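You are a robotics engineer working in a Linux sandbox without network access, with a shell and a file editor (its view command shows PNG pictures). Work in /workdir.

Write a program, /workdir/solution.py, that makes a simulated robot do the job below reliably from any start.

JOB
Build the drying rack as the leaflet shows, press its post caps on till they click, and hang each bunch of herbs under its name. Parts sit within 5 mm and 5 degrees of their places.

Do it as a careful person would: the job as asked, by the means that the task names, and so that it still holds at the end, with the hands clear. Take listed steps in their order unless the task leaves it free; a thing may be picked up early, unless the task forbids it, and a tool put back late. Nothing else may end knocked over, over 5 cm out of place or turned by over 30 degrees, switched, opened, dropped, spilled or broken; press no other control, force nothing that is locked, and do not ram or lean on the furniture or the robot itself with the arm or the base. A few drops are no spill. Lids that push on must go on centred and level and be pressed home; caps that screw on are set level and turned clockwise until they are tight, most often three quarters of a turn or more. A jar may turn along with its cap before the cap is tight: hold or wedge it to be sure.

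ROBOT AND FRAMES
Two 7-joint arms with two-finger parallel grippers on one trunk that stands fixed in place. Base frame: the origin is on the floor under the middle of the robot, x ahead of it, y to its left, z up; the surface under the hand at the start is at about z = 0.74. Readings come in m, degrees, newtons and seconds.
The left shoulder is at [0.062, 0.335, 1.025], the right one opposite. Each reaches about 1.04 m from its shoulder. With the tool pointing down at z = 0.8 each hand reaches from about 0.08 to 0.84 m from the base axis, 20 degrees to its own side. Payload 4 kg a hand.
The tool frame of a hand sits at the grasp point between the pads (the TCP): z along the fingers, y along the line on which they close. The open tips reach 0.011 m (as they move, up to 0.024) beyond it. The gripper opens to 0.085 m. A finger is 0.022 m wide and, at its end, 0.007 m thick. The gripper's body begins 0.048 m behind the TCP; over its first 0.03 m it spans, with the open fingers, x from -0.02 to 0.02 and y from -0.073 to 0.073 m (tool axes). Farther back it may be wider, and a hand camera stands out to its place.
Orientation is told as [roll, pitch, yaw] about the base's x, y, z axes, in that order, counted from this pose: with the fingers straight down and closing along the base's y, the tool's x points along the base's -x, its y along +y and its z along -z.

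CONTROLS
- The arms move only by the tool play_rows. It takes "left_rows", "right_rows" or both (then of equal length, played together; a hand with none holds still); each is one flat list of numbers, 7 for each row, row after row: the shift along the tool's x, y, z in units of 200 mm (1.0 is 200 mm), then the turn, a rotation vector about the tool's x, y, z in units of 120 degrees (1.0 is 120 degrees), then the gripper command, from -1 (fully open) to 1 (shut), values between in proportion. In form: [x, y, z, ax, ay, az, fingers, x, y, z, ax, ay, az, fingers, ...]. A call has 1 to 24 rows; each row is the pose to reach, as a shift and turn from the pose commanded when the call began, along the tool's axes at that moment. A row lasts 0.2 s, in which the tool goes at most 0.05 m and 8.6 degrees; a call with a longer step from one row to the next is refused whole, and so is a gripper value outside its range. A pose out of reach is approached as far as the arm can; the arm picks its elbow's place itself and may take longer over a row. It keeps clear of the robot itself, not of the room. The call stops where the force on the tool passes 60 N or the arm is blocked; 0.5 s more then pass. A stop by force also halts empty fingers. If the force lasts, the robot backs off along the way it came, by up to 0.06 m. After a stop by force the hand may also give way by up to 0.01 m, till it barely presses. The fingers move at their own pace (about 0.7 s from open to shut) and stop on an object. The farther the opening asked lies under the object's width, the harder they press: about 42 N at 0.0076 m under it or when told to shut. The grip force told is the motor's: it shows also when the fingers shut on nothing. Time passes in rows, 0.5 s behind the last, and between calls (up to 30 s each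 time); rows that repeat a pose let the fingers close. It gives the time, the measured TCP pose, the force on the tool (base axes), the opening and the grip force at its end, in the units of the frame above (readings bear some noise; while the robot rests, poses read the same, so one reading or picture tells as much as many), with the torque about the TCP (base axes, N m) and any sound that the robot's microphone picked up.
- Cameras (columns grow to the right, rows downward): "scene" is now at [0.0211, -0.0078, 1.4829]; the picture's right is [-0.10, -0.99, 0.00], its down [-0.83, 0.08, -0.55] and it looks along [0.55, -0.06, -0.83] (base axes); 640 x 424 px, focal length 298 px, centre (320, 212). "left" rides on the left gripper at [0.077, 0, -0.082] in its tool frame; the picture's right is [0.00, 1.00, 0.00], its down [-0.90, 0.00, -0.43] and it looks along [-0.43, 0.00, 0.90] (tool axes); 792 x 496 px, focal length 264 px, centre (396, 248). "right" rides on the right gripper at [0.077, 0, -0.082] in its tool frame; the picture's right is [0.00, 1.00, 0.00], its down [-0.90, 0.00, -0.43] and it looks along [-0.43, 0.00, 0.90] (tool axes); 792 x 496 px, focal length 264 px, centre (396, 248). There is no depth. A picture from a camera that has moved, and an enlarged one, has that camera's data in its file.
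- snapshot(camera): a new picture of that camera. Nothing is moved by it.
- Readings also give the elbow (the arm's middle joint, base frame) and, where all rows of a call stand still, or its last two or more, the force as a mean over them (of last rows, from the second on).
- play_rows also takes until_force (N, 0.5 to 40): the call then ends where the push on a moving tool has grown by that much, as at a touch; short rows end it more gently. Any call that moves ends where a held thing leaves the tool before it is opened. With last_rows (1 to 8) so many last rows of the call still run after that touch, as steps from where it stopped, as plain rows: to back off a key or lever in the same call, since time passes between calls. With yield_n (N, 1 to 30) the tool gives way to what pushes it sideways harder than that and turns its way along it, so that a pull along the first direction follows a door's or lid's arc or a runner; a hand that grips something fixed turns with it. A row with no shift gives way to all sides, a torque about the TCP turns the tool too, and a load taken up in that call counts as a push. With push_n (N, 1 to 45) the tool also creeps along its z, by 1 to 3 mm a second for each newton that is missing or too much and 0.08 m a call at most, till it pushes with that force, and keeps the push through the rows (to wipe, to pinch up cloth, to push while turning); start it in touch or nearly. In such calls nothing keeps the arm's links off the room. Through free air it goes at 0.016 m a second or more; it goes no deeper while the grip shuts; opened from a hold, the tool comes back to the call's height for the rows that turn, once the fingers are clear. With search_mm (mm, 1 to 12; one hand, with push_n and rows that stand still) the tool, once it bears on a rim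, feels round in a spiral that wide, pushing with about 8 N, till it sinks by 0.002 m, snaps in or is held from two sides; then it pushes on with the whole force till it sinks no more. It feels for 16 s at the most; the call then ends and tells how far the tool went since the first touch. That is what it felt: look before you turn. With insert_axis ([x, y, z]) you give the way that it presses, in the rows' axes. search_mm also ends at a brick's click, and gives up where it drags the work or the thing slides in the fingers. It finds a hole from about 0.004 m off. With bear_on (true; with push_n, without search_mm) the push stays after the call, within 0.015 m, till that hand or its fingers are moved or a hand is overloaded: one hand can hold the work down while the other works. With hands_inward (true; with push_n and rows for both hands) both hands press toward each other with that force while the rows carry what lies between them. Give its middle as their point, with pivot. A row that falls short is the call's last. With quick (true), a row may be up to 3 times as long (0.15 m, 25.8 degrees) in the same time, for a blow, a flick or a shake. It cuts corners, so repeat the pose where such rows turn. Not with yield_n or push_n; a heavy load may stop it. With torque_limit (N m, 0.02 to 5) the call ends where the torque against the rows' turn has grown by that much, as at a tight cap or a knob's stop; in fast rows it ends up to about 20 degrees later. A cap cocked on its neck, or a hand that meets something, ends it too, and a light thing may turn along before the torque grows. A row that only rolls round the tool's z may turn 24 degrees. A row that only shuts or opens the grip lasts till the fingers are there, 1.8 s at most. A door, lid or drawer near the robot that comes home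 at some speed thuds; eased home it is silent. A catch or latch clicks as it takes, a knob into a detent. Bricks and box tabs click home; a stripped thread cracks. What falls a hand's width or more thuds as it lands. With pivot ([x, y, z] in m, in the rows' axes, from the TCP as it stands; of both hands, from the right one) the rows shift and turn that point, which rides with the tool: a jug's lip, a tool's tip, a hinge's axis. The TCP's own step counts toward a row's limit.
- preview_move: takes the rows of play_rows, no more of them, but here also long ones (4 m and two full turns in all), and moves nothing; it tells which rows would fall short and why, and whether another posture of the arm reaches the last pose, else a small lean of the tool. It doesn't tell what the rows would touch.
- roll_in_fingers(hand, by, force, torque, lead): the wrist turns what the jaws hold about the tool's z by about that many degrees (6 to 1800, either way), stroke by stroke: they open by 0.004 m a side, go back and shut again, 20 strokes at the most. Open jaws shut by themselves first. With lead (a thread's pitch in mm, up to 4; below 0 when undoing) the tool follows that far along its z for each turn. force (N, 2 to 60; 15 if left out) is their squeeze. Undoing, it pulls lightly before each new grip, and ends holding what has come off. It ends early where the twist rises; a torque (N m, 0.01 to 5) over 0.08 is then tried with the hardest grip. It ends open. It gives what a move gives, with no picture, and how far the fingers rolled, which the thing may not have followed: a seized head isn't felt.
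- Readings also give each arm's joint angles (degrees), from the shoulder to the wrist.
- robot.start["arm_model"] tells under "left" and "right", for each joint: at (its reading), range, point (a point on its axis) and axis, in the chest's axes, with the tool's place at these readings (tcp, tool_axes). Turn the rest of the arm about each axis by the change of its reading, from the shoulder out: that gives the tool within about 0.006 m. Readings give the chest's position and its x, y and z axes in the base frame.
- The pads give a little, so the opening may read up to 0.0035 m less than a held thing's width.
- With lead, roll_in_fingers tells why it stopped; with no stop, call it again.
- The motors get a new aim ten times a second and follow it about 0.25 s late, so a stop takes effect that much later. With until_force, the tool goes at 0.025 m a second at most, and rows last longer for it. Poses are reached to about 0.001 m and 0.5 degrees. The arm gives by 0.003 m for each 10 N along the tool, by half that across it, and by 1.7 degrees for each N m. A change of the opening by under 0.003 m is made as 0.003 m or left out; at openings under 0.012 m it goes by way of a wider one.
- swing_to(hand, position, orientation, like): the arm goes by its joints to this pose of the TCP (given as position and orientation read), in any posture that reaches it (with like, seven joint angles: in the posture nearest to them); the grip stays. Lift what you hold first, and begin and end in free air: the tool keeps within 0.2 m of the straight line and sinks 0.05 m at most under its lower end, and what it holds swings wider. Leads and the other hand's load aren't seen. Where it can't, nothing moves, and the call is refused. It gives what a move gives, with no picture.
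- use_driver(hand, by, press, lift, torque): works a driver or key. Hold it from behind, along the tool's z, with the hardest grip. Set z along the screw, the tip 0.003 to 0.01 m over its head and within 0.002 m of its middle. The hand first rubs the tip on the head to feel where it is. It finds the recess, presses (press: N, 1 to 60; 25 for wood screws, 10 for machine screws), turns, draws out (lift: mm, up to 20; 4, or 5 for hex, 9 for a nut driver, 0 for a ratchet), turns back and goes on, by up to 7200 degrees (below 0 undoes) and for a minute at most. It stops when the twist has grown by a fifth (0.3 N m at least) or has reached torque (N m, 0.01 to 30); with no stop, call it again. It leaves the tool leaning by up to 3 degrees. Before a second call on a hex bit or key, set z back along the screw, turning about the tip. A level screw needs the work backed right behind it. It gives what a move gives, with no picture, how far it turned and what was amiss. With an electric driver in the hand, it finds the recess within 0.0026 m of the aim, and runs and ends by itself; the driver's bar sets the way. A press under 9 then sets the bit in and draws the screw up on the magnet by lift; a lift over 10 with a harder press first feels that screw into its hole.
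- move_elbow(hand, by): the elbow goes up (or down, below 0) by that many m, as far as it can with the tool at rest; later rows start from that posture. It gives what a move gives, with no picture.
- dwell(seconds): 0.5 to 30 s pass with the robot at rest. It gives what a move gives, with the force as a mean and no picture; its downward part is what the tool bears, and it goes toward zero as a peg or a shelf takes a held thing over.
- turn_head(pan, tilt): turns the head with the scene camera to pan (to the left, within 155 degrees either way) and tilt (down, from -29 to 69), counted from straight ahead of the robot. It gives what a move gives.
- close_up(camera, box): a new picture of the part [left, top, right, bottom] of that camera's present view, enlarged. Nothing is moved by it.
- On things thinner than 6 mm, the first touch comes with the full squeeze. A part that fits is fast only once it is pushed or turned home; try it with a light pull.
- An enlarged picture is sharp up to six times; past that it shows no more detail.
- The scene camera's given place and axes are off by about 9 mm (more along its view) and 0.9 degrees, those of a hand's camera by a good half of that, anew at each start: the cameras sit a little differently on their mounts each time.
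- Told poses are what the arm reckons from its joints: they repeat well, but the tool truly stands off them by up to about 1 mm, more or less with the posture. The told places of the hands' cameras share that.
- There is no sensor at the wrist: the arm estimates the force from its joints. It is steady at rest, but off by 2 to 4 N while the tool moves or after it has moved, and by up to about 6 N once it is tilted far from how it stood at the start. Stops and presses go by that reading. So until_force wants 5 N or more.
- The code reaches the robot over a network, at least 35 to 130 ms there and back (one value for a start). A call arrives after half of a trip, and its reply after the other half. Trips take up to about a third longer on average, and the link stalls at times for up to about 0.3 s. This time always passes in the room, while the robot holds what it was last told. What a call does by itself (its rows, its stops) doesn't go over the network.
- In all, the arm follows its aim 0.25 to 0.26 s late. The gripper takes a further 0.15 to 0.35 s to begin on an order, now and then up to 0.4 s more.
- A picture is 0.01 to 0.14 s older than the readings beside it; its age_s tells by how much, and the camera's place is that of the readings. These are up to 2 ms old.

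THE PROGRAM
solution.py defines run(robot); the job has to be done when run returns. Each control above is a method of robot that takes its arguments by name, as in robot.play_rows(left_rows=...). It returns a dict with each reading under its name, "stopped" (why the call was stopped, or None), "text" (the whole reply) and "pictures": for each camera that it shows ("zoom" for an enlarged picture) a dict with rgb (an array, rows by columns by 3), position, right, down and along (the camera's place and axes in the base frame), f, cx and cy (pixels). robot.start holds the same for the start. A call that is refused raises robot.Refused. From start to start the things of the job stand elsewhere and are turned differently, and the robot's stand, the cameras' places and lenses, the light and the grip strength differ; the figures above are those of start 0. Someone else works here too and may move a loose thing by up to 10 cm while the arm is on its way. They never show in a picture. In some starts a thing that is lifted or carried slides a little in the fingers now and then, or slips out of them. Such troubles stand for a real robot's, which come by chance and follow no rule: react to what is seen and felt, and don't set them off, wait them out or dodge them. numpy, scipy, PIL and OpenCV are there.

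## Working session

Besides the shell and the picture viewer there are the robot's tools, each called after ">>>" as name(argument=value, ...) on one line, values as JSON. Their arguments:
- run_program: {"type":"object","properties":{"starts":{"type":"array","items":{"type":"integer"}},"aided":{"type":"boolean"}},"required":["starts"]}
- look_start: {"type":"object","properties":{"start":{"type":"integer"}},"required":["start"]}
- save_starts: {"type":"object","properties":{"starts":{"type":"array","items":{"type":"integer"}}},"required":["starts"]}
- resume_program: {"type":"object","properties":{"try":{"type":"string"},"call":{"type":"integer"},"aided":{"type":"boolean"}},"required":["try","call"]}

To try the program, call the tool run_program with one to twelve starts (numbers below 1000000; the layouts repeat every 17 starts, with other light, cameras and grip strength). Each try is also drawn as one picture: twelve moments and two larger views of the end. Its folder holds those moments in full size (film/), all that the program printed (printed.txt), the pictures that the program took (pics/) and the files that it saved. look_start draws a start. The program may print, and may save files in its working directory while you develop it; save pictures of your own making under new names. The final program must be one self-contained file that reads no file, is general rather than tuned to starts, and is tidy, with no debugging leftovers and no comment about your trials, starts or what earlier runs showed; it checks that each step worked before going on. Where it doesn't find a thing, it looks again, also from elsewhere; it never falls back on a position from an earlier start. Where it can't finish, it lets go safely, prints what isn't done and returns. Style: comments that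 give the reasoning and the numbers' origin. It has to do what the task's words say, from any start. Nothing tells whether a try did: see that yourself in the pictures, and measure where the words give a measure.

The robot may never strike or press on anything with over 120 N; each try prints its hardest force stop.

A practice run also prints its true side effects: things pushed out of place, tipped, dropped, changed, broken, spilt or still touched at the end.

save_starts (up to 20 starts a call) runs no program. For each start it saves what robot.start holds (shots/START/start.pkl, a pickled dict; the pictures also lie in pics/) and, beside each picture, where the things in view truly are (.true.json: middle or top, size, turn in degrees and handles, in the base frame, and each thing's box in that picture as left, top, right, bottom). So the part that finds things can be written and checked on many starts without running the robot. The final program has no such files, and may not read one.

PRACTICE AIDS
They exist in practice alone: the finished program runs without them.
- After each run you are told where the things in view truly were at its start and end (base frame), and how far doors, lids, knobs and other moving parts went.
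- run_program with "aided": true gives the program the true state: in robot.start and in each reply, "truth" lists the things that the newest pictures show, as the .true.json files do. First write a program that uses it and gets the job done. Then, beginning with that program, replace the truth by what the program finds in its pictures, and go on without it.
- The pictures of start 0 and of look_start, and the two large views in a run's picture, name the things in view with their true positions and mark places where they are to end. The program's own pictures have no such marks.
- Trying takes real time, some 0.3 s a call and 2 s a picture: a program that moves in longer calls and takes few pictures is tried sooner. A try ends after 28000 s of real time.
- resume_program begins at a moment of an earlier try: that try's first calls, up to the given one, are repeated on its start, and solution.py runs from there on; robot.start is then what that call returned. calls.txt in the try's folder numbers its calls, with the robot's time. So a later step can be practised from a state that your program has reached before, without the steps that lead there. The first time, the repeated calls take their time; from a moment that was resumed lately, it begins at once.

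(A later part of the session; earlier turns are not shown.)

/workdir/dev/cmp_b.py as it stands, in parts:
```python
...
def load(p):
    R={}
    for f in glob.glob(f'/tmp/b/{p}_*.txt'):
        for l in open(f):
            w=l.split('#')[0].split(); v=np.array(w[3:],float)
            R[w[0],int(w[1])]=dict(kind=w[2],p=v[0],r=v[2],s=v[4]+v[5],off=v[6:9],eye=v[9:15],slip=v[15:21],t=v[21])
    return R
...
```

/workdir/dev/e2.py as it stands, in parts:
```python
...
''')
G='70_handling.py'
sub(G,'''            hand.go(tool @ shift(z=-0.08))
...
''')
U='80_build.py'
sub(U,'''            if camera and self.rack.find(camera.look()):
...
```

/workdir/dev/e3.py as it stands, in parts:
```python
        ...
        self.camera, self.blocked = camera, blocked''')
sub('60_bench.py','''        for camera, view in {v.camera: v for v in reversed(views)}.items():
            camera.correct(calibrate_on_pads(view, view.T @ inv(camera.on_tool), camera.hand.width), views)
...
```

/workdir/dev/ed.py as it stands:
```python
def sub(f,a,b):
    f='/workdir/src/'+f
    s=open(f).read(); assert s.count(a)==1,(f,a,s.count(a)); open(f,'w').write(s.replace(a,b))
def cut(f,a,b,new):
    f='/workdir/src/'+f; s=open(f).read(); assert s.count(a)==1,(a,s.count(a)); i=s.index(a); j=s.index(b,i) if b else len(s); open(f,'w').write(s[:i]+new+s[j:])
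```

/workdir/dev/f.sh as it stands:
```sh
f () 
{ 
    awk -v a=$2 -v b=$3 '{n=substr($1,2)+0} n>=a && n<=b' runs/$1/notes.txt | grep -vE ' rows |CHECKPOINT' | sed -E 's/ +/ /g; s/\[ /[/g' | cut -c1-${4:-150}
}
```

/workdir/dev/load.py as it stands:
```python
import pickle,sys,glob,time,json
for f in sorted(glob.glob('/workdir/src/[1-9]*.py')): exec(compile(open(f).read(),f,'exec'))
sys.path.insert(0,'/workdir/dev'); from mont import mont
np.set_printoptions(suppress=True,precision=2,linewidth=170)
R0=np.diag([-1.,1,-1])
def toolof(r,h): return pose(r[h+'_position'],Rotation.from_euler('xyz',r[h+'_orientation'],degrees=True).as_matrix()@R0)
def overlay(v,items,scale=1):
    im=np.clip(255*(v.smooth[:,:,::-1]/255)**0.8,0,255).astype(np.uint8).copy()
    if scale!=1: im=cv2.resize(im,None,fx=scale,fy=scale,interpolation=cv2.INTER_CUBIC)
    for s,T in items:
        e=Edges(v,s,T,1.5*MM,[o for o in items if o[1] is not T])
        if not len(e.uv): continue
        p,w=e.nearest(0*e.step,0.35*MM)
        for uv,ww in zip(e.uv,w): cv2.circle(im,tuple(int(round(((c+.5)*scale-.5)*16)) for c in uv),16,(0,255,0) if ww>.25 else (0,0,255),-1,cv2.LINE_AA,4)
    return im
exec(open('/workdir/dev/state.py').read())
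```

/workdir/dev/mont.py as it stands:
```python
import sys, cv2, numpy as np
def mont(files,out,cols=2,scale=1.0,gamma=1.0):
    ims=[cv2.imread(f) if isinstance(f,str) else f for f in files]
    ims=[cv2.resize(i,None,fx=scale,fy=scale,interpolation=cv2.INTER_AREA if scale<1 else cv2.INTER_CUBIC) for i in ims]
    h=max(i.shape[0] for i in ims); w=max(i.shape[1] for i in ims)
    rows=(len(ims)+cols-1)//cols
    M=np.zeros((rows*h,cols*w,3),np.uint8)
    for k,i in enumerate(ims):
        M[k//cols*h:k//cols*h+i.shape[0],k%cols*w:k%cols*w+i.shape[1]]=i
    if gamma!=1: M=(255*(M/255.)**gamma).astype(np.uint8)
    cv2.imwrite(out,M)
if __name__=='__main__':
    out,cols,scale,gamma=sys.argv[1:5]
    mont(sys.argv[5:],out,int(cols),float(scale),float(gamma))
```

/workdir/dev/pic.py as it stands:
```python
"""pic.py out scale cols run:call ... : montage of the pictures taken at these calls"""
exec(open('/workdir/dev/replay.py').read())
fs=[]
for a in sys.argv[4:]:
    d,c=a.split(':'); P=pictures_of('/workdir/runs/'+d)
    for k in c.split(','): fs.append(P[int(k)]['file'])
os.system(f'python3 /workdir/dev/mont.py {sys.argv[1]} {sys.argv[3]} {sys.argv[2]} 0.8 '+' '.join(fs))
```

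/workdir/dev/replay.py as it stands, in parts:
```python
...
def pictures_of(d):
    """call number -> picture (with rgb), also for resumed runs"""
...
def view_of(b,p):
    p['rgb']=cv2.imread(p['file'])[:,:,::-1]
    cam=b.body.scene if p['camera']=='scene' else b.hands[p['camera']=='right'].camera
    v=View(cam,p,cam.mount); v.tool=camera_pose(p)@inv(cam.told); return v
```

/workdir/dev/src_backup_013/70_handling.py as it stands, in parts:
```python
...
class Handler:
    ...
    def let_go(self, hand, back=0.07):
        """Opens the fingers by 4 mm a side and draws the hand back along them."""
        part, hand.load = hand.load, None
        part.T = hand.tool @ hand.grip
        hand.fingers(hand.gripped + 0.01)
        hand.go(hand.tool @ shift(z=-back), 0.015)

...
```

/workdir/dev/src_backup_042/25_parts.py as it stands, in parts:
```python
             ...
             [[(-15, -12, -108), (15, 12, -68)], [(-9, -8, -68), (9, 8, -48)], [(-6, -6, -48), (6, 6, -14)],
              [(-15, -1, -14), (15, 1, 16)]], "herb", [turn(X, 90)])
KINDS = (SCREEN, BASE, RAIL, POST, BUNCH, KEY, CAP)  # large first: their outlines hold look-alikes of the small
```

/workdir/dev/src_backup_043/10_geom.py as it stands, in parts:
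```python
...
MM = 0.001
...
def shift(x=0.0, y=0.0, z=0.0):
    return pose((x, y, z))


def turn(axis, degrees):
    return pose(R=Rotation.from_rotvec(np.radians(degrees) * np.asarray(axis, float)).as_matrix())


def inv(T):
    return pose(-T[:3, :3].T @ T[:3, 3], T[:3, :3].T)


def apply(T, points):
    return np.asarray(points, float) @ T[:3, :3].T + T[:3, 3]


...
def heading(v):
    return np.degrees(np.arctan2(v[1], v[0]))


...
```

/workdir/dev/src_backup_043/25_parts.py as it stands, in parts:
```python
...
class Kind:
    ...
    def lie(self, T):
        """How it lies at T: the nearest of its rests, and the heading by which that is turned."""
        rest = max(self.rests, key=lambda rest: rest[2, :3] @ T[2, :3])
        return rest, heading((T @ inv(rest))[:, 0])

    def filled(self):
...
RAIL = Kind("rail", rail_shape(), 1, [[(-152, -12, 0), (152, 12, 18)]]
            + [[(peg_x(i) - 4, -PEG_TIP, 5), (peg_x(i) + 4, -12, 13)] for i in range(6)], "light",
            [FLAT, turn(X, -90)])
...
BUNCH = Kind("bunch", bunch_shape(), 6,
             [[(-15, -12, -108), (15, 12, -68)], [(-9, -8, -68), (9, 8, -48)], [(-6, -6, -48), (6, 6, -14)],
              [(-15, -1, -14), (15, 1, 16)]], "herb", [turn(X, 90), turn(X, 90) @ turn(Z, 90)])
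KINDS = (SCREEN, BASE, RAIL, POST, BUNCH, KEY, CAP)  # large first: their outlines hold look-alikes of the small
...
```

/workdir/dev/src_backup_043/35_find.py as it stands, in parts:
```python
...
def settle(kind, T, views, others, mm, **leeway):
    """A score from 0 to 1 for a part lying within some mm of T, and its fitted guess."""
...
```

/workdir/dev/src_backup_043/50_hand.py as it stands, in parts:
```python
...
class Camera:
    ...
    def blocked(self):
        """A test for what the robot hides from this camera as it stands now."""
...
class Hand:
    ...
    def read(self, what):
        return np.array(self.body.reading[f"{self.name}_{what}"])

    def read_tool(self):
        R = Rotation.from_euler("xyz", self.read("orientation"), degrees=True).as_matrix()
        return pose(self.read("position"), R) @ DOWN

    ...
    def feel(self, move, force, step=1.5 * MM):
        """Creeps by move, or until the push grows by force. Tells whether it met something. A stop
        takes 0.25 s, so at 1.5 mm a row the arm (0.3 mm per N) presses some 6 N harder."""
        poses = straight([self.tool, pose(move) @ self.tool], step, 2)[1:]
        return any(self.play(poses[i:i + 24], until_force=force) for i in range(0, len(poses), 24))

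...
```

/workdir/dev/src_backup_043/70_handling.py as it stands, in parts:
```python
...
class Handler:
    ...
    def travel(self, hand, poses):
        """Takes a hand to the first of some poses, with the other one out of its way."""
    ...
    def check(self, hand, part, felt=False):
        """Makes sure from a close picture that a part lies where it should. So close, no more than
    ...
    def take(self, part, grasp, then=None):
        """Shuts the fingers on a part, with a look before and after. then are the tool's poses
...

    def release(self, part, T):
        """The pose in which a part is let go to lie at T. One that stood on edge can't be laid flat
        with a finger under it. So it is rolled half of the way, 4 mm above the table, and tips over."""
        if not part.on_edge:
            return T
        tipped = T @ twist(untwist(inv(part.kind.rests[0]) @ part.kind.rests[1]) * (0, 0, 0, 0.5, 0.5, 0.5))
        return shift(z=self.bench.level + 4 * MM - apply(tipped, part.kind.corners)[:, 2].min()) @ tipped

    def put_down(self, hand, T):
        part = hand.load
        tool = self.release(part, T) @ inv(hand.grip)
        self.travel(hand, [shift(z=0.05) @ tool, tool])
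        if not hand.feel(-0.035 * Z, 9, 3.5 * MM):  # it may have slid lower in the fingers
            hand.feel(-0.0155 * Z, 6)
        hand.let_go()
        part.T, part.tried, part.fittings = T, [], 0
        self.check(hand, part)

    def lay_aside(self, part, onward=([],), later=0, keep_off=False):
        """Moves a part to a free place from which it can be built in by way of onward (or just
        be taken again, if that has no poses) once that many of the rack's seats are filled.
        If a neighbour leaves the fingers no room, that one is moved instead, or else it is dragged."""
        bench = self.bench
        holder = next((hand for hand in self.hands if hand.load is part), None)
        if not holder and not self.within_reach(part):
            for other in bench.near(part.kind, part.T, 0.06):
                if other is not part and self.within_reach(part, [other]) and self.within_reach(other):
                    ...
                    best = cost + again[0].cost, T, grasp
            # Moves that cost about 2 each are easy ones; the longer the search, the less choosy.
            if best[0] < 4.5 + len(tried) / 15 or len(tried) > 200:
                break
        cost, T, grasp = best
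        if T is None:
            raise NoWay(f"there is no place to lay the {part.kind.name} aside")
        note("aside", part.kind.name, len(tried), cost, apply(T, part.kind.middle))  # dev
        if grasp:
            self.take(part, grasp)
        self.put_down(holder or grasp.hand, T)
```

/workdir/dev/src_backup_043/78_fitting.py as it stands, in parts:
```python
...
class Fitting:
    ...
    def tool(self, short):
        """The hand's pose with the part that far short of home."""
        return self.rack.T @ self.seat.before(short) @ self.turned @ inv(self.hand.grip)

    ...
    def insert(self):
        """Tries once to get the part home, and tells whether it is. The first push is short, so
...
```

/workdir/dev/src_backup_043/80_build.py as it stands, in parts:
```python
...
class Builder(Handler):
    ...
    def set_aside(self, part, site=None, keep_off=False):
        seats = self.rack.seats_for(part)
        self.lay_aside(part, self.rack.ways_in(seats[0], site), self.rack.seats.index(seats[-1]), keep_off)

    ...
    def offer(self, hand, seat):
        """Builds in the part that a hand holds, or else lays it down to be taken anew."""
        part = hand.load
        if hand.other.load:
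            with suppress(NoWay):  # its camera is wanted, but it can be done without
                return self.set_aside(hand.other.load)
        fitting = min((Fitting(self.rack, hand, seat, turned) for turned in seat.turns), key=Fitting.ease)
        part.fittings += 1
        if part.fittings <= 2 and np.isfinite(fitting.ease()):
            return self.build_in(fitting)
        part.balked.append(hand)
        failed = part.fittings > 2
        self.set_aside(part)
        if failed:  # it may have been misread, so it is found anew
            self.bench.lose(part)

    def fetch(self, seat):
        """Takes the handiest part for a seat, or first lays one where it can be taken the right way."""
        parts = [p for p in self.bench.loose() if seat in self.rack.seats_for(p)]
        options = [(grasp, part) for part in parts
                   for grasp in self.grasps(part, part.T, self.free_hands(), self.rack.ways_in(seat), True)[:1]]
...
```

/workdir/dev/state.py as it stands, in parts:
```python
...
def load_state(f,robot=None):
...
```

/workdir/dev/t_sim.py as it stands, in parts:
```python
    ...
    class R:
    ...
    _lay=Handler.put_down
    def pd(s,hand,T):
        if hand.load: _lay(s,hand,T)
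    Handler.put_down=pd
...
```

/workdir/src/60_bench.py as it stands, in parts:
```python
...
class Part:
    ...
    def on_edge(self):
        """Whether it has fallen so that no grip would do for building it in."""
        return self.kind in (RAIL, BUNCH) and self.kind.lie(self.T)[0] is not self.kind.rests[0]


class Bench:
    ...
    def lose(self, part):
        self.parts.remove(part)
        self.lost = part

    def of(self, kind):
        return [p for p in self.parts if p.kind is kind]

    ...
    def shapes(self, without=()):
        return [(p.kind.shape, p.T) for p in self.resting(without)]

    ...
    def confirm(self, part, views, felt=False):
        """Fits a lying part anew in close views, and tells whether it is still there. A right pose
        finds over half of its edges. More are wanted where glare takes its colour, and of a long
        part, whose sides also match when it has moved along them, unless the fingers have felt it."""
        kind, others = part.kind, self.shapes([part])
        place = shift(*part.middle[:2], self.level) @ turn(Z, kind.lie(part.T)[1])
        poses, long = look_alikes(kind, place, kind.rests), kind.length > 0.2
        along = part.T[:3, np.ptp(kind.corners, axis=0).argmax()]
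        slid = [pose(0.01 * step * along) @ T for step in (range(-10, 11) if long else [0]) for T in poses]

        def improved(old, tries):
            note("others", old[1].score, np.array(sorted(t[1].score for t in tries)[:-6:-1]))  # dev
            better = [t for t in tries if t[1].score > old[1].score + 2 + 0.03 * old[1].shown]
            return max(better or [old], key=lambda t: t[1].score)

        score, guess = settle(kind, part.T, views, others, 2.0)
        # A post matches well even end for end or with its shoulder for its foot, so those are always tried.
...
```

View /workdir/pics/m.png

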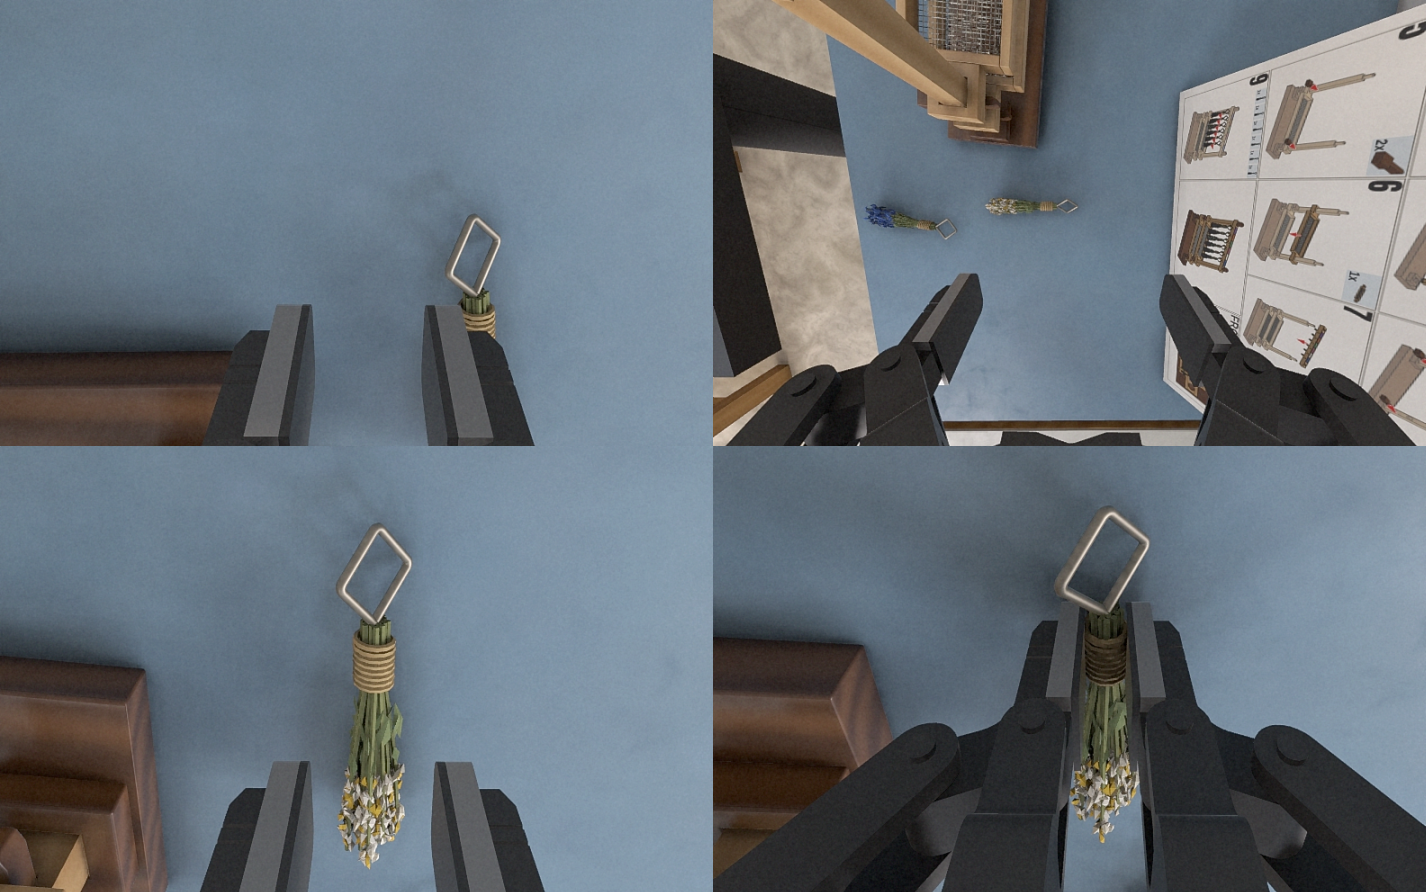

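```bash
cd /workdir && cat src/78_fitting.py src/76_rack.py; ls runs/044_start184/state_6*; cat dev/t_tum.py
```

```text
# ---------------------------------------------------------------- putting a part into its seat

Match = namedtuple("Match", "part rack eye score")  # guesses that were fitted together
# The pads fix a part's place across them; along them it may have turned and slid.
SLIPS = ([turn(Y, angle) for angle in (0, 5, -5, 10, -10, 15, -15, 20, -20)]
         + [pose(6 * MM * way) for way in (-X, -Z, X, Z)])


class Fitting:
    """A held part on its way into its seat, turned one of the ways that it fits.

    The rack slides on the table at about 4 N, less than the arm can feel, and a part may turn in
    the fingers. So every step is judged from pictures that show the part and the rack together,
    in which the cameras' errors cancel. watcher is the other hand's camera, looking on from the side."""

    def __init__(self, rack, hand, seat, turned):
        self.rack, self.hand, self.seat, self.turned, self.part = rack, hand, seat, turned, hand.load
        self.tips = apply(inv(seat.before(seat.depth) @ turned), seat.joints)  # where the part meets the rack
        self.watcher, self.drift = None, None  # drift corrects the watcher's place in its present posture
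        self.first_grip, self.random = hand.grip, np.random.default_rng(0)

    @property
    def way(self):
        return self.rack.T[:3, :3] @ self.seat.way

    def tool(self, short):
        """The hand's pose with the part that far short of home."""
        return self.rack.T @ self.seat.before(short) @ self.turned @ inv(self.hand.grip)

    def course(self):
        return [self.rack.T @ T @ self.turned @ inv(self.hand.grip) for T in self.seat.course()]

    def offsets(self, short=0.0):
        """From each tip to where it belongs with the part that far short of home."""
        return apply(self.tool(short) @ self.hand.grip, self.tips) - apply(self.hand.tool @ self.hand.grip, self.tips)

    @property
    def short(self):
        return np.max(self.offsets() @ self.way)

    def clear(self):
        """Whether the hand stays off the rack and the other parts with the grip as it is."""
        balls = placed(hand_balls(self.hand.width + 6 * MM), straight(self.course(), 0.01))
        return self.rack.bench.obstacles().gap(balls).min() > 0

    def ease(self):
        """What it costs the arm to go this way in; infinite if it can't."""
        return self.hand.ease(self.course(), self.rack.bench.obstacles()) if self.clear() else np.inf

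    # ---- measuring

    def views(self, T):
        """Both cameras' views of the joints and of the part at T."""
        pads = apply(T @ inv(self.hand.grip), 0.015 * Z)
        centres = np.vstack([apply(self.rack.T, self.seat.joints), apply(T, self.tips), pads])
        points = (centres[:, None] + 0.04 * np.vstack([np.eye(3), -np.eye(3)])).reshape(-1, 3)
        return [camera.look(points) for camera in (self.hand.camera, self.watcher) if camera]

    def joint(self, T, mm):
        """The guess for the rack. Its parts have play, so only those at the joint count."""
        return self.rack.guess(T, mm, self.seat.hosts, self.seat.joints)

    def eye(self, drift, mm=0.3):
        """The guess for the watcher's drift: within that many mm of this, or of none."""
        return Guess(None, np.eye(4) if drift is None else drift, spread(mm, 0.15 * mm), np.eye(4))

    def measure(self, mm, pushed=0.0):
        """Finds the grip and the rack anew. The rack's place is known to some mm, unless it has
        been pushed along. Edges have false rests, so the fit starts over from whatever may have
        happened, and a new result counts if it is clearly better."""
        hand, others = self.hand, self.rack.shapes_besides(self.seat.hosts)
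        joints = self.seat.joints  # dev
        views = self.views(hand.tool @ hand.grip)
        was, pads = hand.tool @ hand.grip, hand.tool @ shift(z=0.015)
        drifting, shifts = (1.0, 20) if self.drift is None else (0.3, 10)
        roll = 4.0 if self.part.kind is BUNCH else 0.7  # its round neck rolls between the pads

        def fitted(held, rack, eye, slid=0.8, turned=1.0):
            part = Guess(self.part.kind.shape, held, spread((slid, 0.6, slid), (roll, turned, 0.7)), pads)
            fit([part, rack], [copy.copy(view) for view in views], others, {self.watcher: eye})
            return Match(part, rack, eye, part.score + rack.score - np.sum((eye.T[:3, 3] / (3 * MM)) ** 2))

        def better(new, old):
            return new.score > old.score + 1 + 0.1 * abs(old.score)

        best = fitted(was, self.joint(self.rack.T, mm), self.eye(self.drift, drifting))
        for moved in np.arange(0, pushed + 4 * MM, 5 * MM):
            other = fitted(was, self.joint(pose(moved * self.way) @ self.rack.T, 4.0), self.eye(self.drift, drifting))
            best = other if better(other.rack, best.rack) else best
        for _ in range(3):
            for slip in SLIPS:
                slipped = pads @ slip @ inv(pads) @ was
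                other = fitted(slipped, self.joint(best.rack.T, mm), self.eye(best.eye.T), 2.0, 2.5)
                best = other if better(other.part, best.part) and other.score > best.score else best
            if not self.watcher or self.short < self.seat.depth + 2 * MM:
                break
            # The two arms may disagree by some mm. One camera then matches only the part and the
            # other only the rack, till the rack and the watcher are shifted together.
            unshifted = best
            for move in self.random.normal(scale=2.5 * MM, size=(shifts, 3)):
                drift = pose(move @ views[1].T[:3, :3]) @ best.eye.T
                other = fitted(best.part.T, self.joint(pose(move) @ best.rack.T, 1.5), self.eye(drift, 1.0))
                best = other if other.score > best.score + 3 else best
            if best.score < unshifted.score + 8:
                break
            note("shifted", unshifted.score, best.score)  # dev
        best = fitted(best.part.T, self.joint(best.rack.T, 1.0), self.eye(best.eye.T))
        if pushed > 0 and best.rack.share < 0.45:  # a push may tip the posts by the 2 degrees of play in their sockets
            tipped = self.joint(self.rack.T, 2.0)
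            tipped.T, tipped.sigma[3:5] = tipped.T @ turn(X, -2), np.radians(0.7)
            best = max(best, fitted(best.part.T, tipped, self.eye(best.eye.T)), key=lambda match: match.score)
        part, rack, eye, _ = best
        note("measure", len(views), part.share, rack.share, rack.shown, untwist(inv(pads) @ part.T @ inv(was) @ pads) / spread(1, 1),  # dev
             untwist(inv(self.rack.T @ pose(joints.mean(0))) @ rack.T @ pose(joints.mean(0))) / spread(1, 1), untwist(eye.T)[:3] / MM)  # dev
        show(views, [part, rack], others, self.watcher, eye)  # dev
        if part.share < 0.42:
            raise Trouble(f"the {self.part.kind.name} can't be made out in the fingers")
        hand.grip, self.drift = inv(hand.tool) @ part.T, eye.T
        if rack.share > 0.35:
            self.rack.stands_at(rack.T)
        elif rack.shown > 15 or self.short < self.seat.depth + 0.025:  # further off, the joint may be out of view
            raise Astray("the rack is not where it stood")

    # ---- moving

    def hone(self, short):
        self.hand.hone(self.tool(short), apply(self.hand.grip, self.tips))

    def aim(self):
        """Brings the part to 4 mm before the joint, in line with it."""
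        depth = self.seat.depth
        self.measure(2.0)
        for gap in (0.012, 0.004, 0.004):
            if not self.clear() or apart(self.first_grip, self.hand.grip)[1] > 25:
                raise Trouble(f"the {self.part.kind.name} sits too askew in the fingers")
            self.hone(depth + gap)
            self.measure(0.7)
            note("aim", gap / MM, self.offsets(depth + gap).ravel() / MM)  # dev
            if np.linalg.norm(self.offsets(depth + gap), axis=1).max() < 1 * MM:
                break
        self.hone(depth + 0.004)

    def push(self, short):
        """Pushes on till the part is that far short of home. A stop after some progress may be
        mere friction. The long way down the posts goes faster."""
        for _ in range(5):
            before = self.short
            far = before - short > 0.06
            move = self.offsets(short + 0.01 * far).mean(0) @ self.way * self.way
            stopped = self.hand.feel(move, 7, 5 * MM if far else 1.5 * MM)
            if (not stopped and not far) or before - self.short < 2.5 * MM:
                break
        note("pushed", short / MM, self.short / MM, self.hand.read("wrist_force"))  # dev

    def reach(self, short, slack):
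        """Pushes and looks till the part is within slack of that far from home, and tells whether
        it got there. Pushing 2 mm further takes up the play of the posts, where there is a stop to meet."""
        for _ in range(3):
            before = self.short
            self.push(short - 2 * MM * (not self.seat.drop))
            self.measure(0.7, pushed=(before - self.short) * (self.way[2] > -0.5))
            note("reach", short / MM, self.short / MM, self.offsets().ravel() / MM)  # dev
            if self.short < short + slack:
                return True
            if self.short > min(before - 1 * MM, self.seat.depth - 2 * MM):
                break
        return False

    def insert(self):
        """Tries once to get the part home, and tells whether it is. The first push is short, so
        that a miss shifts the rack by less than a centimetre."""
        self.aim()
        entered = self.reach(self.seat.depth - self.seat.entry, 3 * MM)
        if not entered and self.part.kind is POST:  # its foot has 0.4 mm of room, finer than one camera can tell
            self.hand.grope(self.way)
            self.measure(1.5)
            note("groped", self.short / MM, self.offsets().ravel() / MM)  # dev
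            entered = self.short < self.seat.depth - 5 * MM
        return entered and (self.short < self.seat.slack or self.reach(0, self.seat.slack))

    def withdraw(self, move):
        """Draws the part straight back by as much as this move goes back."""
        self.hand.go(pose(min(0, move @ self.way) * self.way) @ self.hand.tool, 0.006)

    def complete(self):
        """Gets the part home and lets it go. After a miss it is drawn back to 15 mm before the joint.
        A hand that gives up goes back as far as it came, since its measures can't be trusted then."""
        hand, start = self.hand, self.hand.tool
        try:
            for _ in range(4):
                if self.insert():
                    break
                self.withdraw(self.offsets(self.seat.depth + 0.015).mean(0))
            else:
                raise Trouble(f"{self.seat.name} won't go home")
        except Trouble:
            if not hand.emptied:
                self.withdraw((start - hand.tool)[:3, 3])
            raise
        if self.part.kind is BUNCH:
            hand.go(shift(z=-self.seat.drop) @ hand.tool, 0.004)
        hand.let_go()

    def holds(self):
        """Whether the part has stayed in its seat without the hand."""
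        views = self.views(self.rack.T @ self.seat.T @ self.turned)
        return self.rack.holds(self.part, self.seat, views, {self.watcher: self.eye(self.drift)})


class Rack:
    """The base with what has been built on it."""

    def __init__(self, bench):
        self.bench, self.seats = bench, leaflet()
        self.astray = False  # whether it may have moved since it was last seen

    @property
    def base(self):
        return self.bench.of(BASE)[0]

    @property
    def T(self):
        return self.base.T

    def built(self):
        return [p for p in self.bench.parts if p.seat]

    def open_seats(self):
        return [seat for seat in self.seats if seat not in [p.seat for p in self.bench.parts]]

    def undone(self):
        """The seats that are open, or whose cap has yet to click."""
        done = [p.seat for p in self.built() if p.clicked or p.kind is not CAP]
        return [seat for seat in self.seats if seat not in done]

    def stands_at(self, T):
        self.base.T, self.astray = T, False
        for part in self.built():
            part.T = T @ part.seat.T
        self.reserve(T)

    def reserve(self, T):
        """Marks the room of a finished rack at T, with some to spare: the keys may push it back."""
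        spare = np.array([(-8, -8, -8), (8, 20, 8)]) * MM
        self.bench.reserved = [(seat.kind.bulk + spare, T @ seat.T) for seat in self.seats]

    def ways_in(self, seat, site=None):
        """A part's course for each way round that it fits its seat."""
        site = self.T if site is None else site
        return [[site @ T @ turned for T in seat.course()] for turned in seat.turns]

    def seats_for(self, part):
        """The seats that a loose part may still take."""
        if part.kind is not BUNCH:
            return [seat for seat in self.open_seats() if seat.kind is part.kind]
        # Each label has its herb's colour. Pairing all six at once cancels how much paler the labels are.
        bunches, weights = self.bench.of(BUNCH), np.array([0.7, 1, 2])
        unlike = cdist([bunch.colour for bunch in bunches] * weights, self.bench.labels * weights, "sqeuclidean")
        return [self.seats[-6:][linear_sum_assignment(unlike)[1][bunches.index(part)]]]

    def shapes_besides(self, kinds=(BASE, POST, SCREEN, RAIL), parts=()):
        """All that may hide these kinds of its parts, and these other parts."""
        return self.bench.shapes([p for p in [self.base] + self.built() if p.kind in kinds] + list(parts))

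    def guess(self, T, mm, kinds=(BASE, POST, SCREEN, RAIL), about=None):
        """The guess that it stands level within some mm of T, going by the edges of these kinds
        of parts. With points given in about, it turns about them, and since its joints have play,
        only the edges within 70 mm of them count, unless they all belong to one part."""
        parts = [p for p in [self.base] + self.built() if p.kind in kinds]
        pieces = [(p.kind.shape, p.seat.T if p.seat else np.eye(4)) for p in parts]
        T = pose(T[:3, 3]) @ turn(Z, heading(T[:, 0]))
        sigma = spread((mm, mm, 0.8), (0.15, 0.15, mm / 3))
        if about is None:
            return Guess(Shape.joined(pieces), T, sigma, T)
        near = None if kinds == (RAIL,) else lambda points: cdist(points, about).min(1) < 0.07
        return Guess(Shape.joined(pieces), T, sigma, T @ pose(about.mean(0)), near)

    def holds(self, part, seat, views, cameras=None):
        """Whether these views show a part in a seat, within the job's 5 mm and 5 degrees. A bunch
        is free to swing and twist on its peg. An empty seat matches up to 0.4 of the edges by chance."""
        home, free = self.T @ seat.T, seat.kind is BUNCH
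        guess = Guess(seat.kind.shape, home, spread(2, (4, 4, 10) if free else 1.5), home)
        joint = self.guess(self.T, 1.5, seat.hosts, seat.joints)
        fit([guess, joint], [copy.copy(view) for view in views], self.shapes_besides(seat.hosts, [part]), cameras)
        off, angle = apart(joint.T @ seat.T, guess.T)
        note("holds", seat.name, guess.share, guess.shown, joint.share, untwist(inv(joint.T @ seat.T) @ guess.T) / spread(1, 1))  # dev
        show(views, [guess, joint], self.shapes_besides(seat.hosts, [part]))  # dev
        return guess.share > 0.5 and off < 4.5 * MM and angle < (15 if free else 5)

    def find(self, view):
        """Its pose in a view, or None: first near where it was, then up to 0.12 m from there. The bare
        base matches by up to 0.6 when it has moved along its length, so it has to match better;
        with screens, many edges lie between like tones and about half are found."""
        others, tries = self.shapes_besides() + self.bench.carried(), []
        sure = np.interp(len(self.built()), (0, 2, 5), (0.72, 0.55, 0.46))
        for reach, yaws, enough in ((0, (0,), sure), (0.02, (-5, 0, 5), sure), (0.12, (-16, -8, 0, 8, 16), 0.46)):
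            steps = np.arange(-reach, reach + MM, 0.02)
            for x, y, yaw in itertools.product(steps, steps, yaws):
                tries.append(self.guess(shift(x, y) @ self.T @ turn(Z, yaw), 6.0))
                fit(tries[-1:], [view], others)
            best = self.guess(max(tries, key=lambda guess: guess.score).T, 1.5)
            fit([best], [view], others)
            note("rack", reach, best.share, best.shown, untwist(inv(self.T) @ best.T) / spread(1, 1))  # dev
            show([view], [best], others)  # dev
            if best.share > enough and best.shown > 40:
                return best.T
        return None


runs/044_start184/state_619.pkl
runs/044_start184/state_628.pkl
runs/044_start184/state_648.pkl
runs/044_start184/state_652.pkl
runs/044_start184/state_663.pkl
"""t_tum.py run state call [confirm_call]: search in a logged picture, then plan the rest"""
import os,sys
rdir,state,call=sys.argv[1:4]; extra=sys.argv[4:]
sys.argv=[sys.argv[0],f'{rdir}/state_{state}.pkl']
src=open('/workdir/dev/t_sim.py').read(); head,tail=src.split("B=load_state(sys.argv[1])")
exec(head); t0=time.time()
B=load_state(sys.argv[1]); b=B.bench; pics=pictures_of(rdir); start,L=pickle.load(open(rdir+'/log.pkl','rb'))
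for h in B.hands:
    if h.load: p=h.load; h.load=None; b.lose(p)
def see(n):
    B.body.reading=[r for _,_,r in L[:n] if 'time' in r][-1]
    for h in B.hands: h.tool=h.read_tool()
    v=view_of(B,pics[n]); v.camera.hand.tool=v.tool; v.blocked=v.camera.blocked(); return v
os.environ['V']='1'
b.search([see(int(call))],tumbled=True); p=b.parts[-1]; print(p.kind.name,p.on_edge,p.middle,b.missing())
for n in extra: print(b.confirm(p,[see(int(n))]),p.on_edge)
del os.environ['V']; _B=B
exec("B=_B"+tail)
```

```bash
cd /workdir && cat > dev/t_roll.py <<'E'
"""t_roll.py run state call felt: edge scores of a lying bunch at all rolls"""
exec(open('/workdir/dev/replay.py').read())
def note(*a): pass
for arg in sys.argv[1:]:
    d,state,n,felt=arg.split(':'); d='runs/'+d; n=int(n); felt=int(felt)
    start,L=pickle.load(open(d+'/log.pkl','rb')); pics=pictures_of(d)
    B=load_state(f'{d}/state_{state}.pkl'); b=B.bench
    B.body.reading=[r for _,_,r in L[:n] if 'time' in r][-1]
    for h in B.hands: h.tool=h.read_tool()
    v=view_of(B,pics[n]); v.camera.hand.tool=v.tool; v.blocked=v.camera.blocked()
    tcp=(v.tool@shift(z=0.08*(not felt)))[:3,3]
    p=min([p for p in b.of(BUNCH) if not p.seat],key=lambda p:np.linalg.norm((p.middle-tcp)[:2]))
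    yaw=heading(p.T[:,2]); R=turn(Z,yaw+90)@BUNCH.rests[0]
    neck=v.tool@shift(z=0.08*(not felt)+0.012)
    T=R.copy(); T[:3,3]=np.r_[neck[:2,3],b.level+0.012]+0.028*R[:3,2]
    print(arg,(T[:3,3]-p.T[:3,3])/MM)
    for roll in range(-75,91,15):
        s,g=settle(BUNCH,T@turn(Z,roll),[v],b.shapes([p]),2.0)
        print('  ',roll,round(s,2),round(g.share,2),round(g.score,1),g.shown,'roll',round(np.degrees(np.arctan2(g.T[2,0],g.T[2,1]))),'pitch',round(np.degrees(np.arcsin(g.T[2,2]))),'z',round((g.T[2,3]-b.level)/MM,1))
E
python3 dev/t_roll.py 044_start184:663:658:0 044_start184:663:662:1 044_start184:619:623:0; grep -n "bunch" runs/042_start179/notes.txt | tail -30 | cut -c1-130
```

```text
044_start184:663:658:0 [  6.8    3.17 -19.52]
   -75 0.73 0.5 4.6 74 roll -73 pitch 0 z 12.6
   -60 0.66 0.36 -2.0 72 roll -61 pitch -2 z 11.2
   -45 0.66 0.33 -2.5 70 roll -45 pitch -1 z 11.9
   -30 0.69 0.4 0.6 72 roll -30 pitch 1 z 14.0
   -15 0.69 0.39 2.1 72 roll -17 pitch 2 z 14.4
   0 0.66 0.33 -2.5 76 roll 0 pitch 2 z 13.4
   15 0.68 0.38 -1.9 74 roll 16 pitch 2 z 14.5
   30 0.74 0.5 2.6 72 roll 31 pitch 3 z 14.9
   45 0.89 0.8 23.6 70 roll 46 pitch 0 z 13.1
   60 0.75 0.51 6.5 74 roll 58 pitch 3 z 15.7
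   75 0.7 0.47 3.8 74 roll 69 pitch 2 z 15.9
   90 0.44 0.28 -7.7 74 roll 90 pitch -1 z 11.1
044_start184:663:662:1 [  4.51   3.16 -19.52]
   -75 0.6 0.38 -2.3 79 roll -74 pitch 2 z 13.6
   -60 0.58 0.33 -6.7 79 roll -61 pitch 0 z 11.0
   -45 0.54 0.23 -8.0 78 roll -46 pitch -1 z 11.7
   -30 0.6 0.28 -4.6 79 roll -29 pitch 0 z 11.8
   -15 0.61 0.27 -6.2 74 roll -14 pitch 0 z 12.7
   0 0.66 0.34 -2.3 82 roll 2 pitch 1 z 14.1
   15 0.67 0.41 0.6 79 roll 16 pitch 1 z 12.2
   30 0.71 0.54 9.4 79 roll 37 pitch 0 z 11.3
   45 0.84 0.77 24.0 75 roll 42 pitch -1 z 10.6
   60 0.69 0.51 6.3 79 roll 57 pitch 0 z 11.9
   75 0.54 0.32 -3.0 59 roll 76 pitch 2 z 14.6
   90 0.54 0.28 -7.5 61 roll 88 pitch 0 z 11.8
044_start184:619:623:0 [ 0.15  0.29 -0.15]
   -75 0.68 0.47 3.5 83 roll -71 pitch 0 z 13.6
   -60 0.71 0.54 5.8 81 roll -58 pitch -2 z 11.7
   -45 0.73 0.56 5.7 78 roll -46 pitch -7 z 7.3
   -30 0.73 0.49 3.1 81 roll -29 pitch -3 z 10.7
   -15 0.87 0.75 12.1 79 roll -7 pitch -3 z 8.2
   0 0.95 0.93 33.6 84 roll 1 pitch 0 z 12.2
   15 0.83 0.68 13.9 81 roll 8 pitch -1 z 12.4
   30 0.78 0.56 5.6 81 roll 29 pitch -2 z 10.8
   45 0.72 0.49 4.8 78 roll 45 pitch -3 z 10.1
   60 0.7 0.47 2.2 81 roll 60 pitch -1 z 12.1
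   75 0.66 0.45 2.9 85 roll 71 pitch 3 z 15.2
   90 0.53 0.33 -7.4 83 roll 92 pitch 1 z 12.7
524:[720 1385s] confirm bunch 0.45 0.21 66 [-0.15  0.23  2.75  0.07 -0.87  0.03]
525:[720 1385s] TROUBLE the bunch is not where it lay
528:[723 1391s] bunch [0.58 0.02 0.02]
529:[723 1391s] fill the bunch for peg 6 right 6.37 [ 0.69 -0.26  0.75]
533:[726 1396s] confirm bunch 0.42 0.19 68 [-0.46  0.41  1.15 -0.11 -1.67 -0.02]
534:[726 1396s] TROUBLE the bunch is not where it lay
537:[729 1402s] bunch [0.54 0.02 0.02]
538:[729 1402s] fill the bunch for peg 6 right 6.33 [ 0.69 -0.26  0.75]
542:[732 1407s] confirm bunch 0.44 0.22 68 [ 0.35  0.29  1.64  0.07  0.45 -0.04]
543:[732 1407s] TROUBLE the bunch is not where it lay
546:[735 1413s] bunch [0.54 0.02 0.02]
547:[735 1413s] fill the bunch for peg 6 right 6.33 [ 0.69 -0.26  0.75]
551:[738 1417s] confirm bunch 0.45 0.24 68 [-0.61  1.02  2.98 -0.42 -1.12 -0.06]
552:[738 1417s] TROUBLE the bunch is not where it lay
555:[741 1423s] bunch [0.53 0.02 0.02]
556:[741 1423s] fill the bunch for peg 6 right 6.33 [ 0.69 -0.26  0.75]
560:[744 1428s] confirm bunch 0.46 0.25 68 [-0.06 -0.23  2.54  0.37 -0.55 -0.06]
561:[744 1428s] TROUBLE the bunch is not where it lay
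564:[747 1434s] bunch [0.56 0.02 0.02]
565:[747 1434s] fill the bunch for peg 6 right 6.34 [ 0.69 -0.26  0.75]
569:[750 1439s] confirm bunch 0.46 0.24 68 [ 0.31  0.39  1.99 -0.03 -0.24 -0.09]
570:[750 1439s] TROUBLE the bunch is not where it lay
573:[753 1445s] bunch [0.54 0.02 0.02]
574:[753 1445s] fill the bunch for peg 6 right 6.31 [ 0.69 -0.26  0.75]
578:[756 1450s] confirm bunch 0.46 0.24 68 [-0.03  0.64  2.69 -0.18 -0.93 -0.08]
579:[756 1450s] TROUBLE the bunch is not where it lay
582:[759 1456s] bunch [0.53 0.02 0.02]
583:[759 1456s] fill the bunch for peg 6 right 6.33 [ 0.69 -0.26  0.75]
587:[762 1460s] confirm bunch 0.41 0.21 68 [ 0.71  0.21  1.73 -0.03  1.5  -0.09]
588:[762 1460s] TROUBLE the bunch is not where it lay
```

```bash
cd /workdir && ls runs/042_start179/state_[67]* | tr '\n' ' '; . dev/f.sh; f 042_start179 685 700 120; python3 dev/t_roll.py 042_start179:720:726:0 2>&1 | tail -14
```

```text
runs/042_start179/state_60.pkl runs/042_start179/state_615.pkl runs/042_start179/state_623.pkl runs/042_start179/state_629.pkl runs/042_start179/state_636.pkl runs/042_start179/state_645.pkl runs/042_start179/state_679.pkl runs/042_start179/state_688.pkl runs/042_start179/state_690.pkl runs/042_start179/state_696.pkl runs/042_start179/state_702.pkl runs/042_start179/state_708.pkl runs/042_start179/state_714.pkl runs/042_start179/state_720.pkl runs/042_start179/state_726.pkl runs/042_start179/state_732.pkl runs/042_start179/state_738.pkl runs/042_start179/state_744.pkl runs/042_start179/state_750.pkl runs/042_start179/state_756.pkl [686 1323s] took bunch 12.2 32.1 [0.9 -0.4 1.5]
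[687 1323s] confirm bunch 0.8 0.92 84 [0.35 -0.41 -0.37 0.46 0.95 -0.47]
[688 1325s] swing right 2 [-5.3 43.1 -16.5 96.6 4.5 63.2 -21.3] to [11.39 38.37 -43.81 136.49 133.25 76.41 -151.91] 1.18
[690 1332s] REPLY heard: thud | stopped (right hand): the held thing left the tool; the commanded pose is now the measur
[690 1332s] TROUBLE the bunch slipped out of the right hand
[693 1337s] bunch [0.53 0.03 0.02]
[693 1337s] fill the bunch for peg 6 right 6.41 [0.7 -0.26 0.75]
[696 1342s] others -13.51 [-12.97]
[696 1342s] others -13.51 []
[696 1342s] confirm bunch 0.32 0.15 68 [-4.67 -0.58 0.64 0.29 -6.74 0.05]
[696 1342s] TROUBLE the bunch is not where it lay
[699 1348s] bunch [0.56 0.02 0.02]
[699 1348s] fill the bunch for peg 6 right 6.37 [0.69 -0.26 0.75]
Traceback (most recent call last):
  File "/workdir/dev/t_roll.py", line 12, in <module>
    p=min([p for p in b.of(BUNCH) if not p.seat],key=lambda p:np.linalg.norm((p.middle-tcp)[:2]))
ValueError: min() iterable argument is empty
```

```bash
cd /workdir && python3 - <<'E'
import sys; sys.path.insert(0,'/workdir/dev')
from ed import sub, cut
sub('25_parts.py','''"herb", [turn(X, 90), turn(X, 90) @ turn(Z, 90)])''','''"herb", [turn(X, 90)])''')
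sub('25_parts.py','''        return rest, heading((T @ inv(rest))[:, 0])
''','''        R = T @ inv(rest)
        return rest, heading((R[0, 0] + R[1, 1], R[1, 0] - R[0, 1]))  # this holds if it is tilted or rolled, too
''')
sub('60_bench.py','''        """Whether it has fallen so that no grip would do for building it in."""
        return self.kind in (RAIL, BUNCH) and self.kind.lie(self.T)[0] is not self.kind.rests[0]
''','''        """Whether it is the rail and has fallen with its pegs up, so that no grip would do for building it in."""
        return self.kind is RAIL and RAIL.lie(self.T)[0] is not RAIL.rests[0]
''')
sub('60_bench.py','''        along = part.T[:3, np.ptp(kind.corners, axis=0).argmax()]
''','''        if kind is BUNCH:  # on its round head it may rest at any roll, which shows only close up
            poses = [poses[0] @ turn(Z, roll) for roll in range(-75, 91, 15)]
        along = part.T[:3, np.ptp(kind.corners, axis=0).argmax()]
''')
cut('70_handling.py','    def release(self, part, T):','    def lay_aside(self','''    def release(self, part, T):
        """The pose in which a part is let go to lie at T. One that lay rolled over can't be laid flat with
        a finger under it. So it is rolled back by 45 degrees at most, with that finger just off the table."""
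        if part.on_edge:
            tipped = T @ turn(X, -45)
            return shift(z=self.bench.level + 4 * MM - apply(tipped, part.kind.corners)[:, 2].min()) @ tipped
        roll = np.degrees(np.arctan2(*part.T[2, :2])) if part.kind is BUNCH else 0
        back = np.clip(roll, -45, 45)
        return shift(z=9 * MM * abs(back) / 45) @ T @ turn(Z, roll - back)

    def put_down(self, hand, T, release):
        """Lets a hand's load go at the pose release, or where it touches, and checks that it lies at T."""
        part, tool = hand.load, release @ inv(hand.grip)
        self.travel(hand, [shift(z=0.05) @ tool, tool])
        if not hand.feel(-0.035 * Z, 9, 3.5 * MM):  # it may have slid lower in the fingers
            hand.feel(-0.0155 * Z, 6)
        hand.let_go()
        part.T, part.tried, part.fittings = T, [], 0
        self.check(hand, part)

''')
sub('70_handling.py','''        if grasp:
            self.take(part, grasp)
        self.put_down(holder or grasp.hand, T)
''','''        if grasp:
            self.take(part, grasp)
        self.put_down(holder or grasp.hand, T, self.release(part, T))
''')
sub('80_build.py','''        failed = part.fittings > 2
        self.set_aside(part)
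        if failed:  # it may have been misread, so it is found anew
            self.bench.lose(part)
''','''        failed = part.fittings > 2
        try:
            self.set_aside(part)
        except NoWay:  # then it goes back where it came from
            failed = True
            self.put_down(hand, part.T, part.T)
        if failed:  # it may have been misread, so it is found anew
            self.bench.lose(part)
''')
E
grep -n "def heading" -A4 src/10_geom.py
sed -i 's/    def pd(s,hand,T):/    def pd(s,hand,T,r):/; s/if hand.load: _lay(s,hand,T)/if hand.load: _lay(s,hand,T,r)/' dev/t_sim.py
python3 dev/build.py dev troubles=14
cat > dev/t_tum2.py <<'E'
"""t_tum2.py run state search_call confirm_calls..."""
E
timeout 250 python3 dev/t_tum.py runs/044_start184 652 655 658 | cut -c1-150 & timeout 250 python3 dev/t_tum.py runs/042_start179 690 693 696 | cut -c1-150; wait
```

```text
82:def heading(v):
83-    return np.degrees(np.arctan2(v[1], v[0]))
84-
85-
86-def wrap(degrees):
2873 lines
0 bunch [0.74 0.03 0.02]
bunch False [ 0.65 -0.19  0.75] []
1 others 4.1002926143227745 [23.87  5.87  3.6   3.37  2.38]
1 confirm bunch 0.9009481922385686 0.8142857142857143 70 [ 0.08  0.54 -1.24  0.63 -0.28 45.78]
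True False
== runs/044_start184/state_652.pkl OK 4 s
   aside bunch 6 4.32 [ 0.64 -0.19  0.75]
0 bunch [0.53 0.03 0.02]
bunch False [ 0.7  -0.26  0.75] []
1 others -13.51436635758361 [ 8.43 -3.31 -7.22 -8.51 -9.18]
3 others 8.427902682509322 [22.69 21.6  19.65 18.67 14.16]
3 confirm bunch 0.7285785057340511 0.8194444444444444 72 [-0.91 12.07 -3.18 -9.    7.19 87.7 ]
True False
== runs/042_start179/state_690.pkl OK 3 s
   aside bunch 7 4.94 [ 0.5  -0.26  0.75]
```

```bash
cd /workdir && python3 dev/pic.py pics/m.png 0.9 2 042_start179:693,696; sed -i "s/p=min(\[p for p in b.of(BUNCH) if not p.seat\],/b.parts+=[b.lost] if b.missing() else []\n    p=min([p for p in b.of(BUNCH) if not p.seat],/" dev/t_roll.py; python3 dev/t_roll.py 042_start179:696:696:0 2>&1 | tail -14; tail -3 runs/042_start179/printed.txt | cut -c1-300
```

```text
042_start179:696:696:0 [-0.06  0.29 -0.33]
   -75 0.47 0.24 -8.0 63 roll -77 pitch -1 z 11.5
   -60 0.4 0.21 -10.5 63 roll -63 pitch -1 z 11.1
   -45 0.37 0.15 -11.7 62 roll -46 pitch -1 z 11.5
   -30 0.37 0.21 -10.5 63 roll -30 pitch 0 z 11.3
   -15 0.39 0.15 -12.8 65 roll -15 pitch 0 z 11.9
   0 0.33 0.15 -12.8 66 roll 0 pitch 0 z 11.2
   15 0.34 0.17 -11.3 65 roll 15 pitch 0 z 11.5
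   30 0.36 0.14 -12.6 63 roll 29 pitch -1 z 10.4
   45 0.4 0.16 -11.9 63 roll 46 pitch -1 z 10.6
   60 0.39 0.16 -11.2 63 roll 62 pitch -1 z 11.1
   75 0.51 0.37 -2.8 63 roll 80 pitch 0 z 12.2
   90 0.62 0.58 7.7 64 roll 88 pitch 1 z 13.3
real 2348 cpu 289 calls 762 {'t': 1460.5, 'pics': 265, 'base': 0, 'troubles': 15}
```

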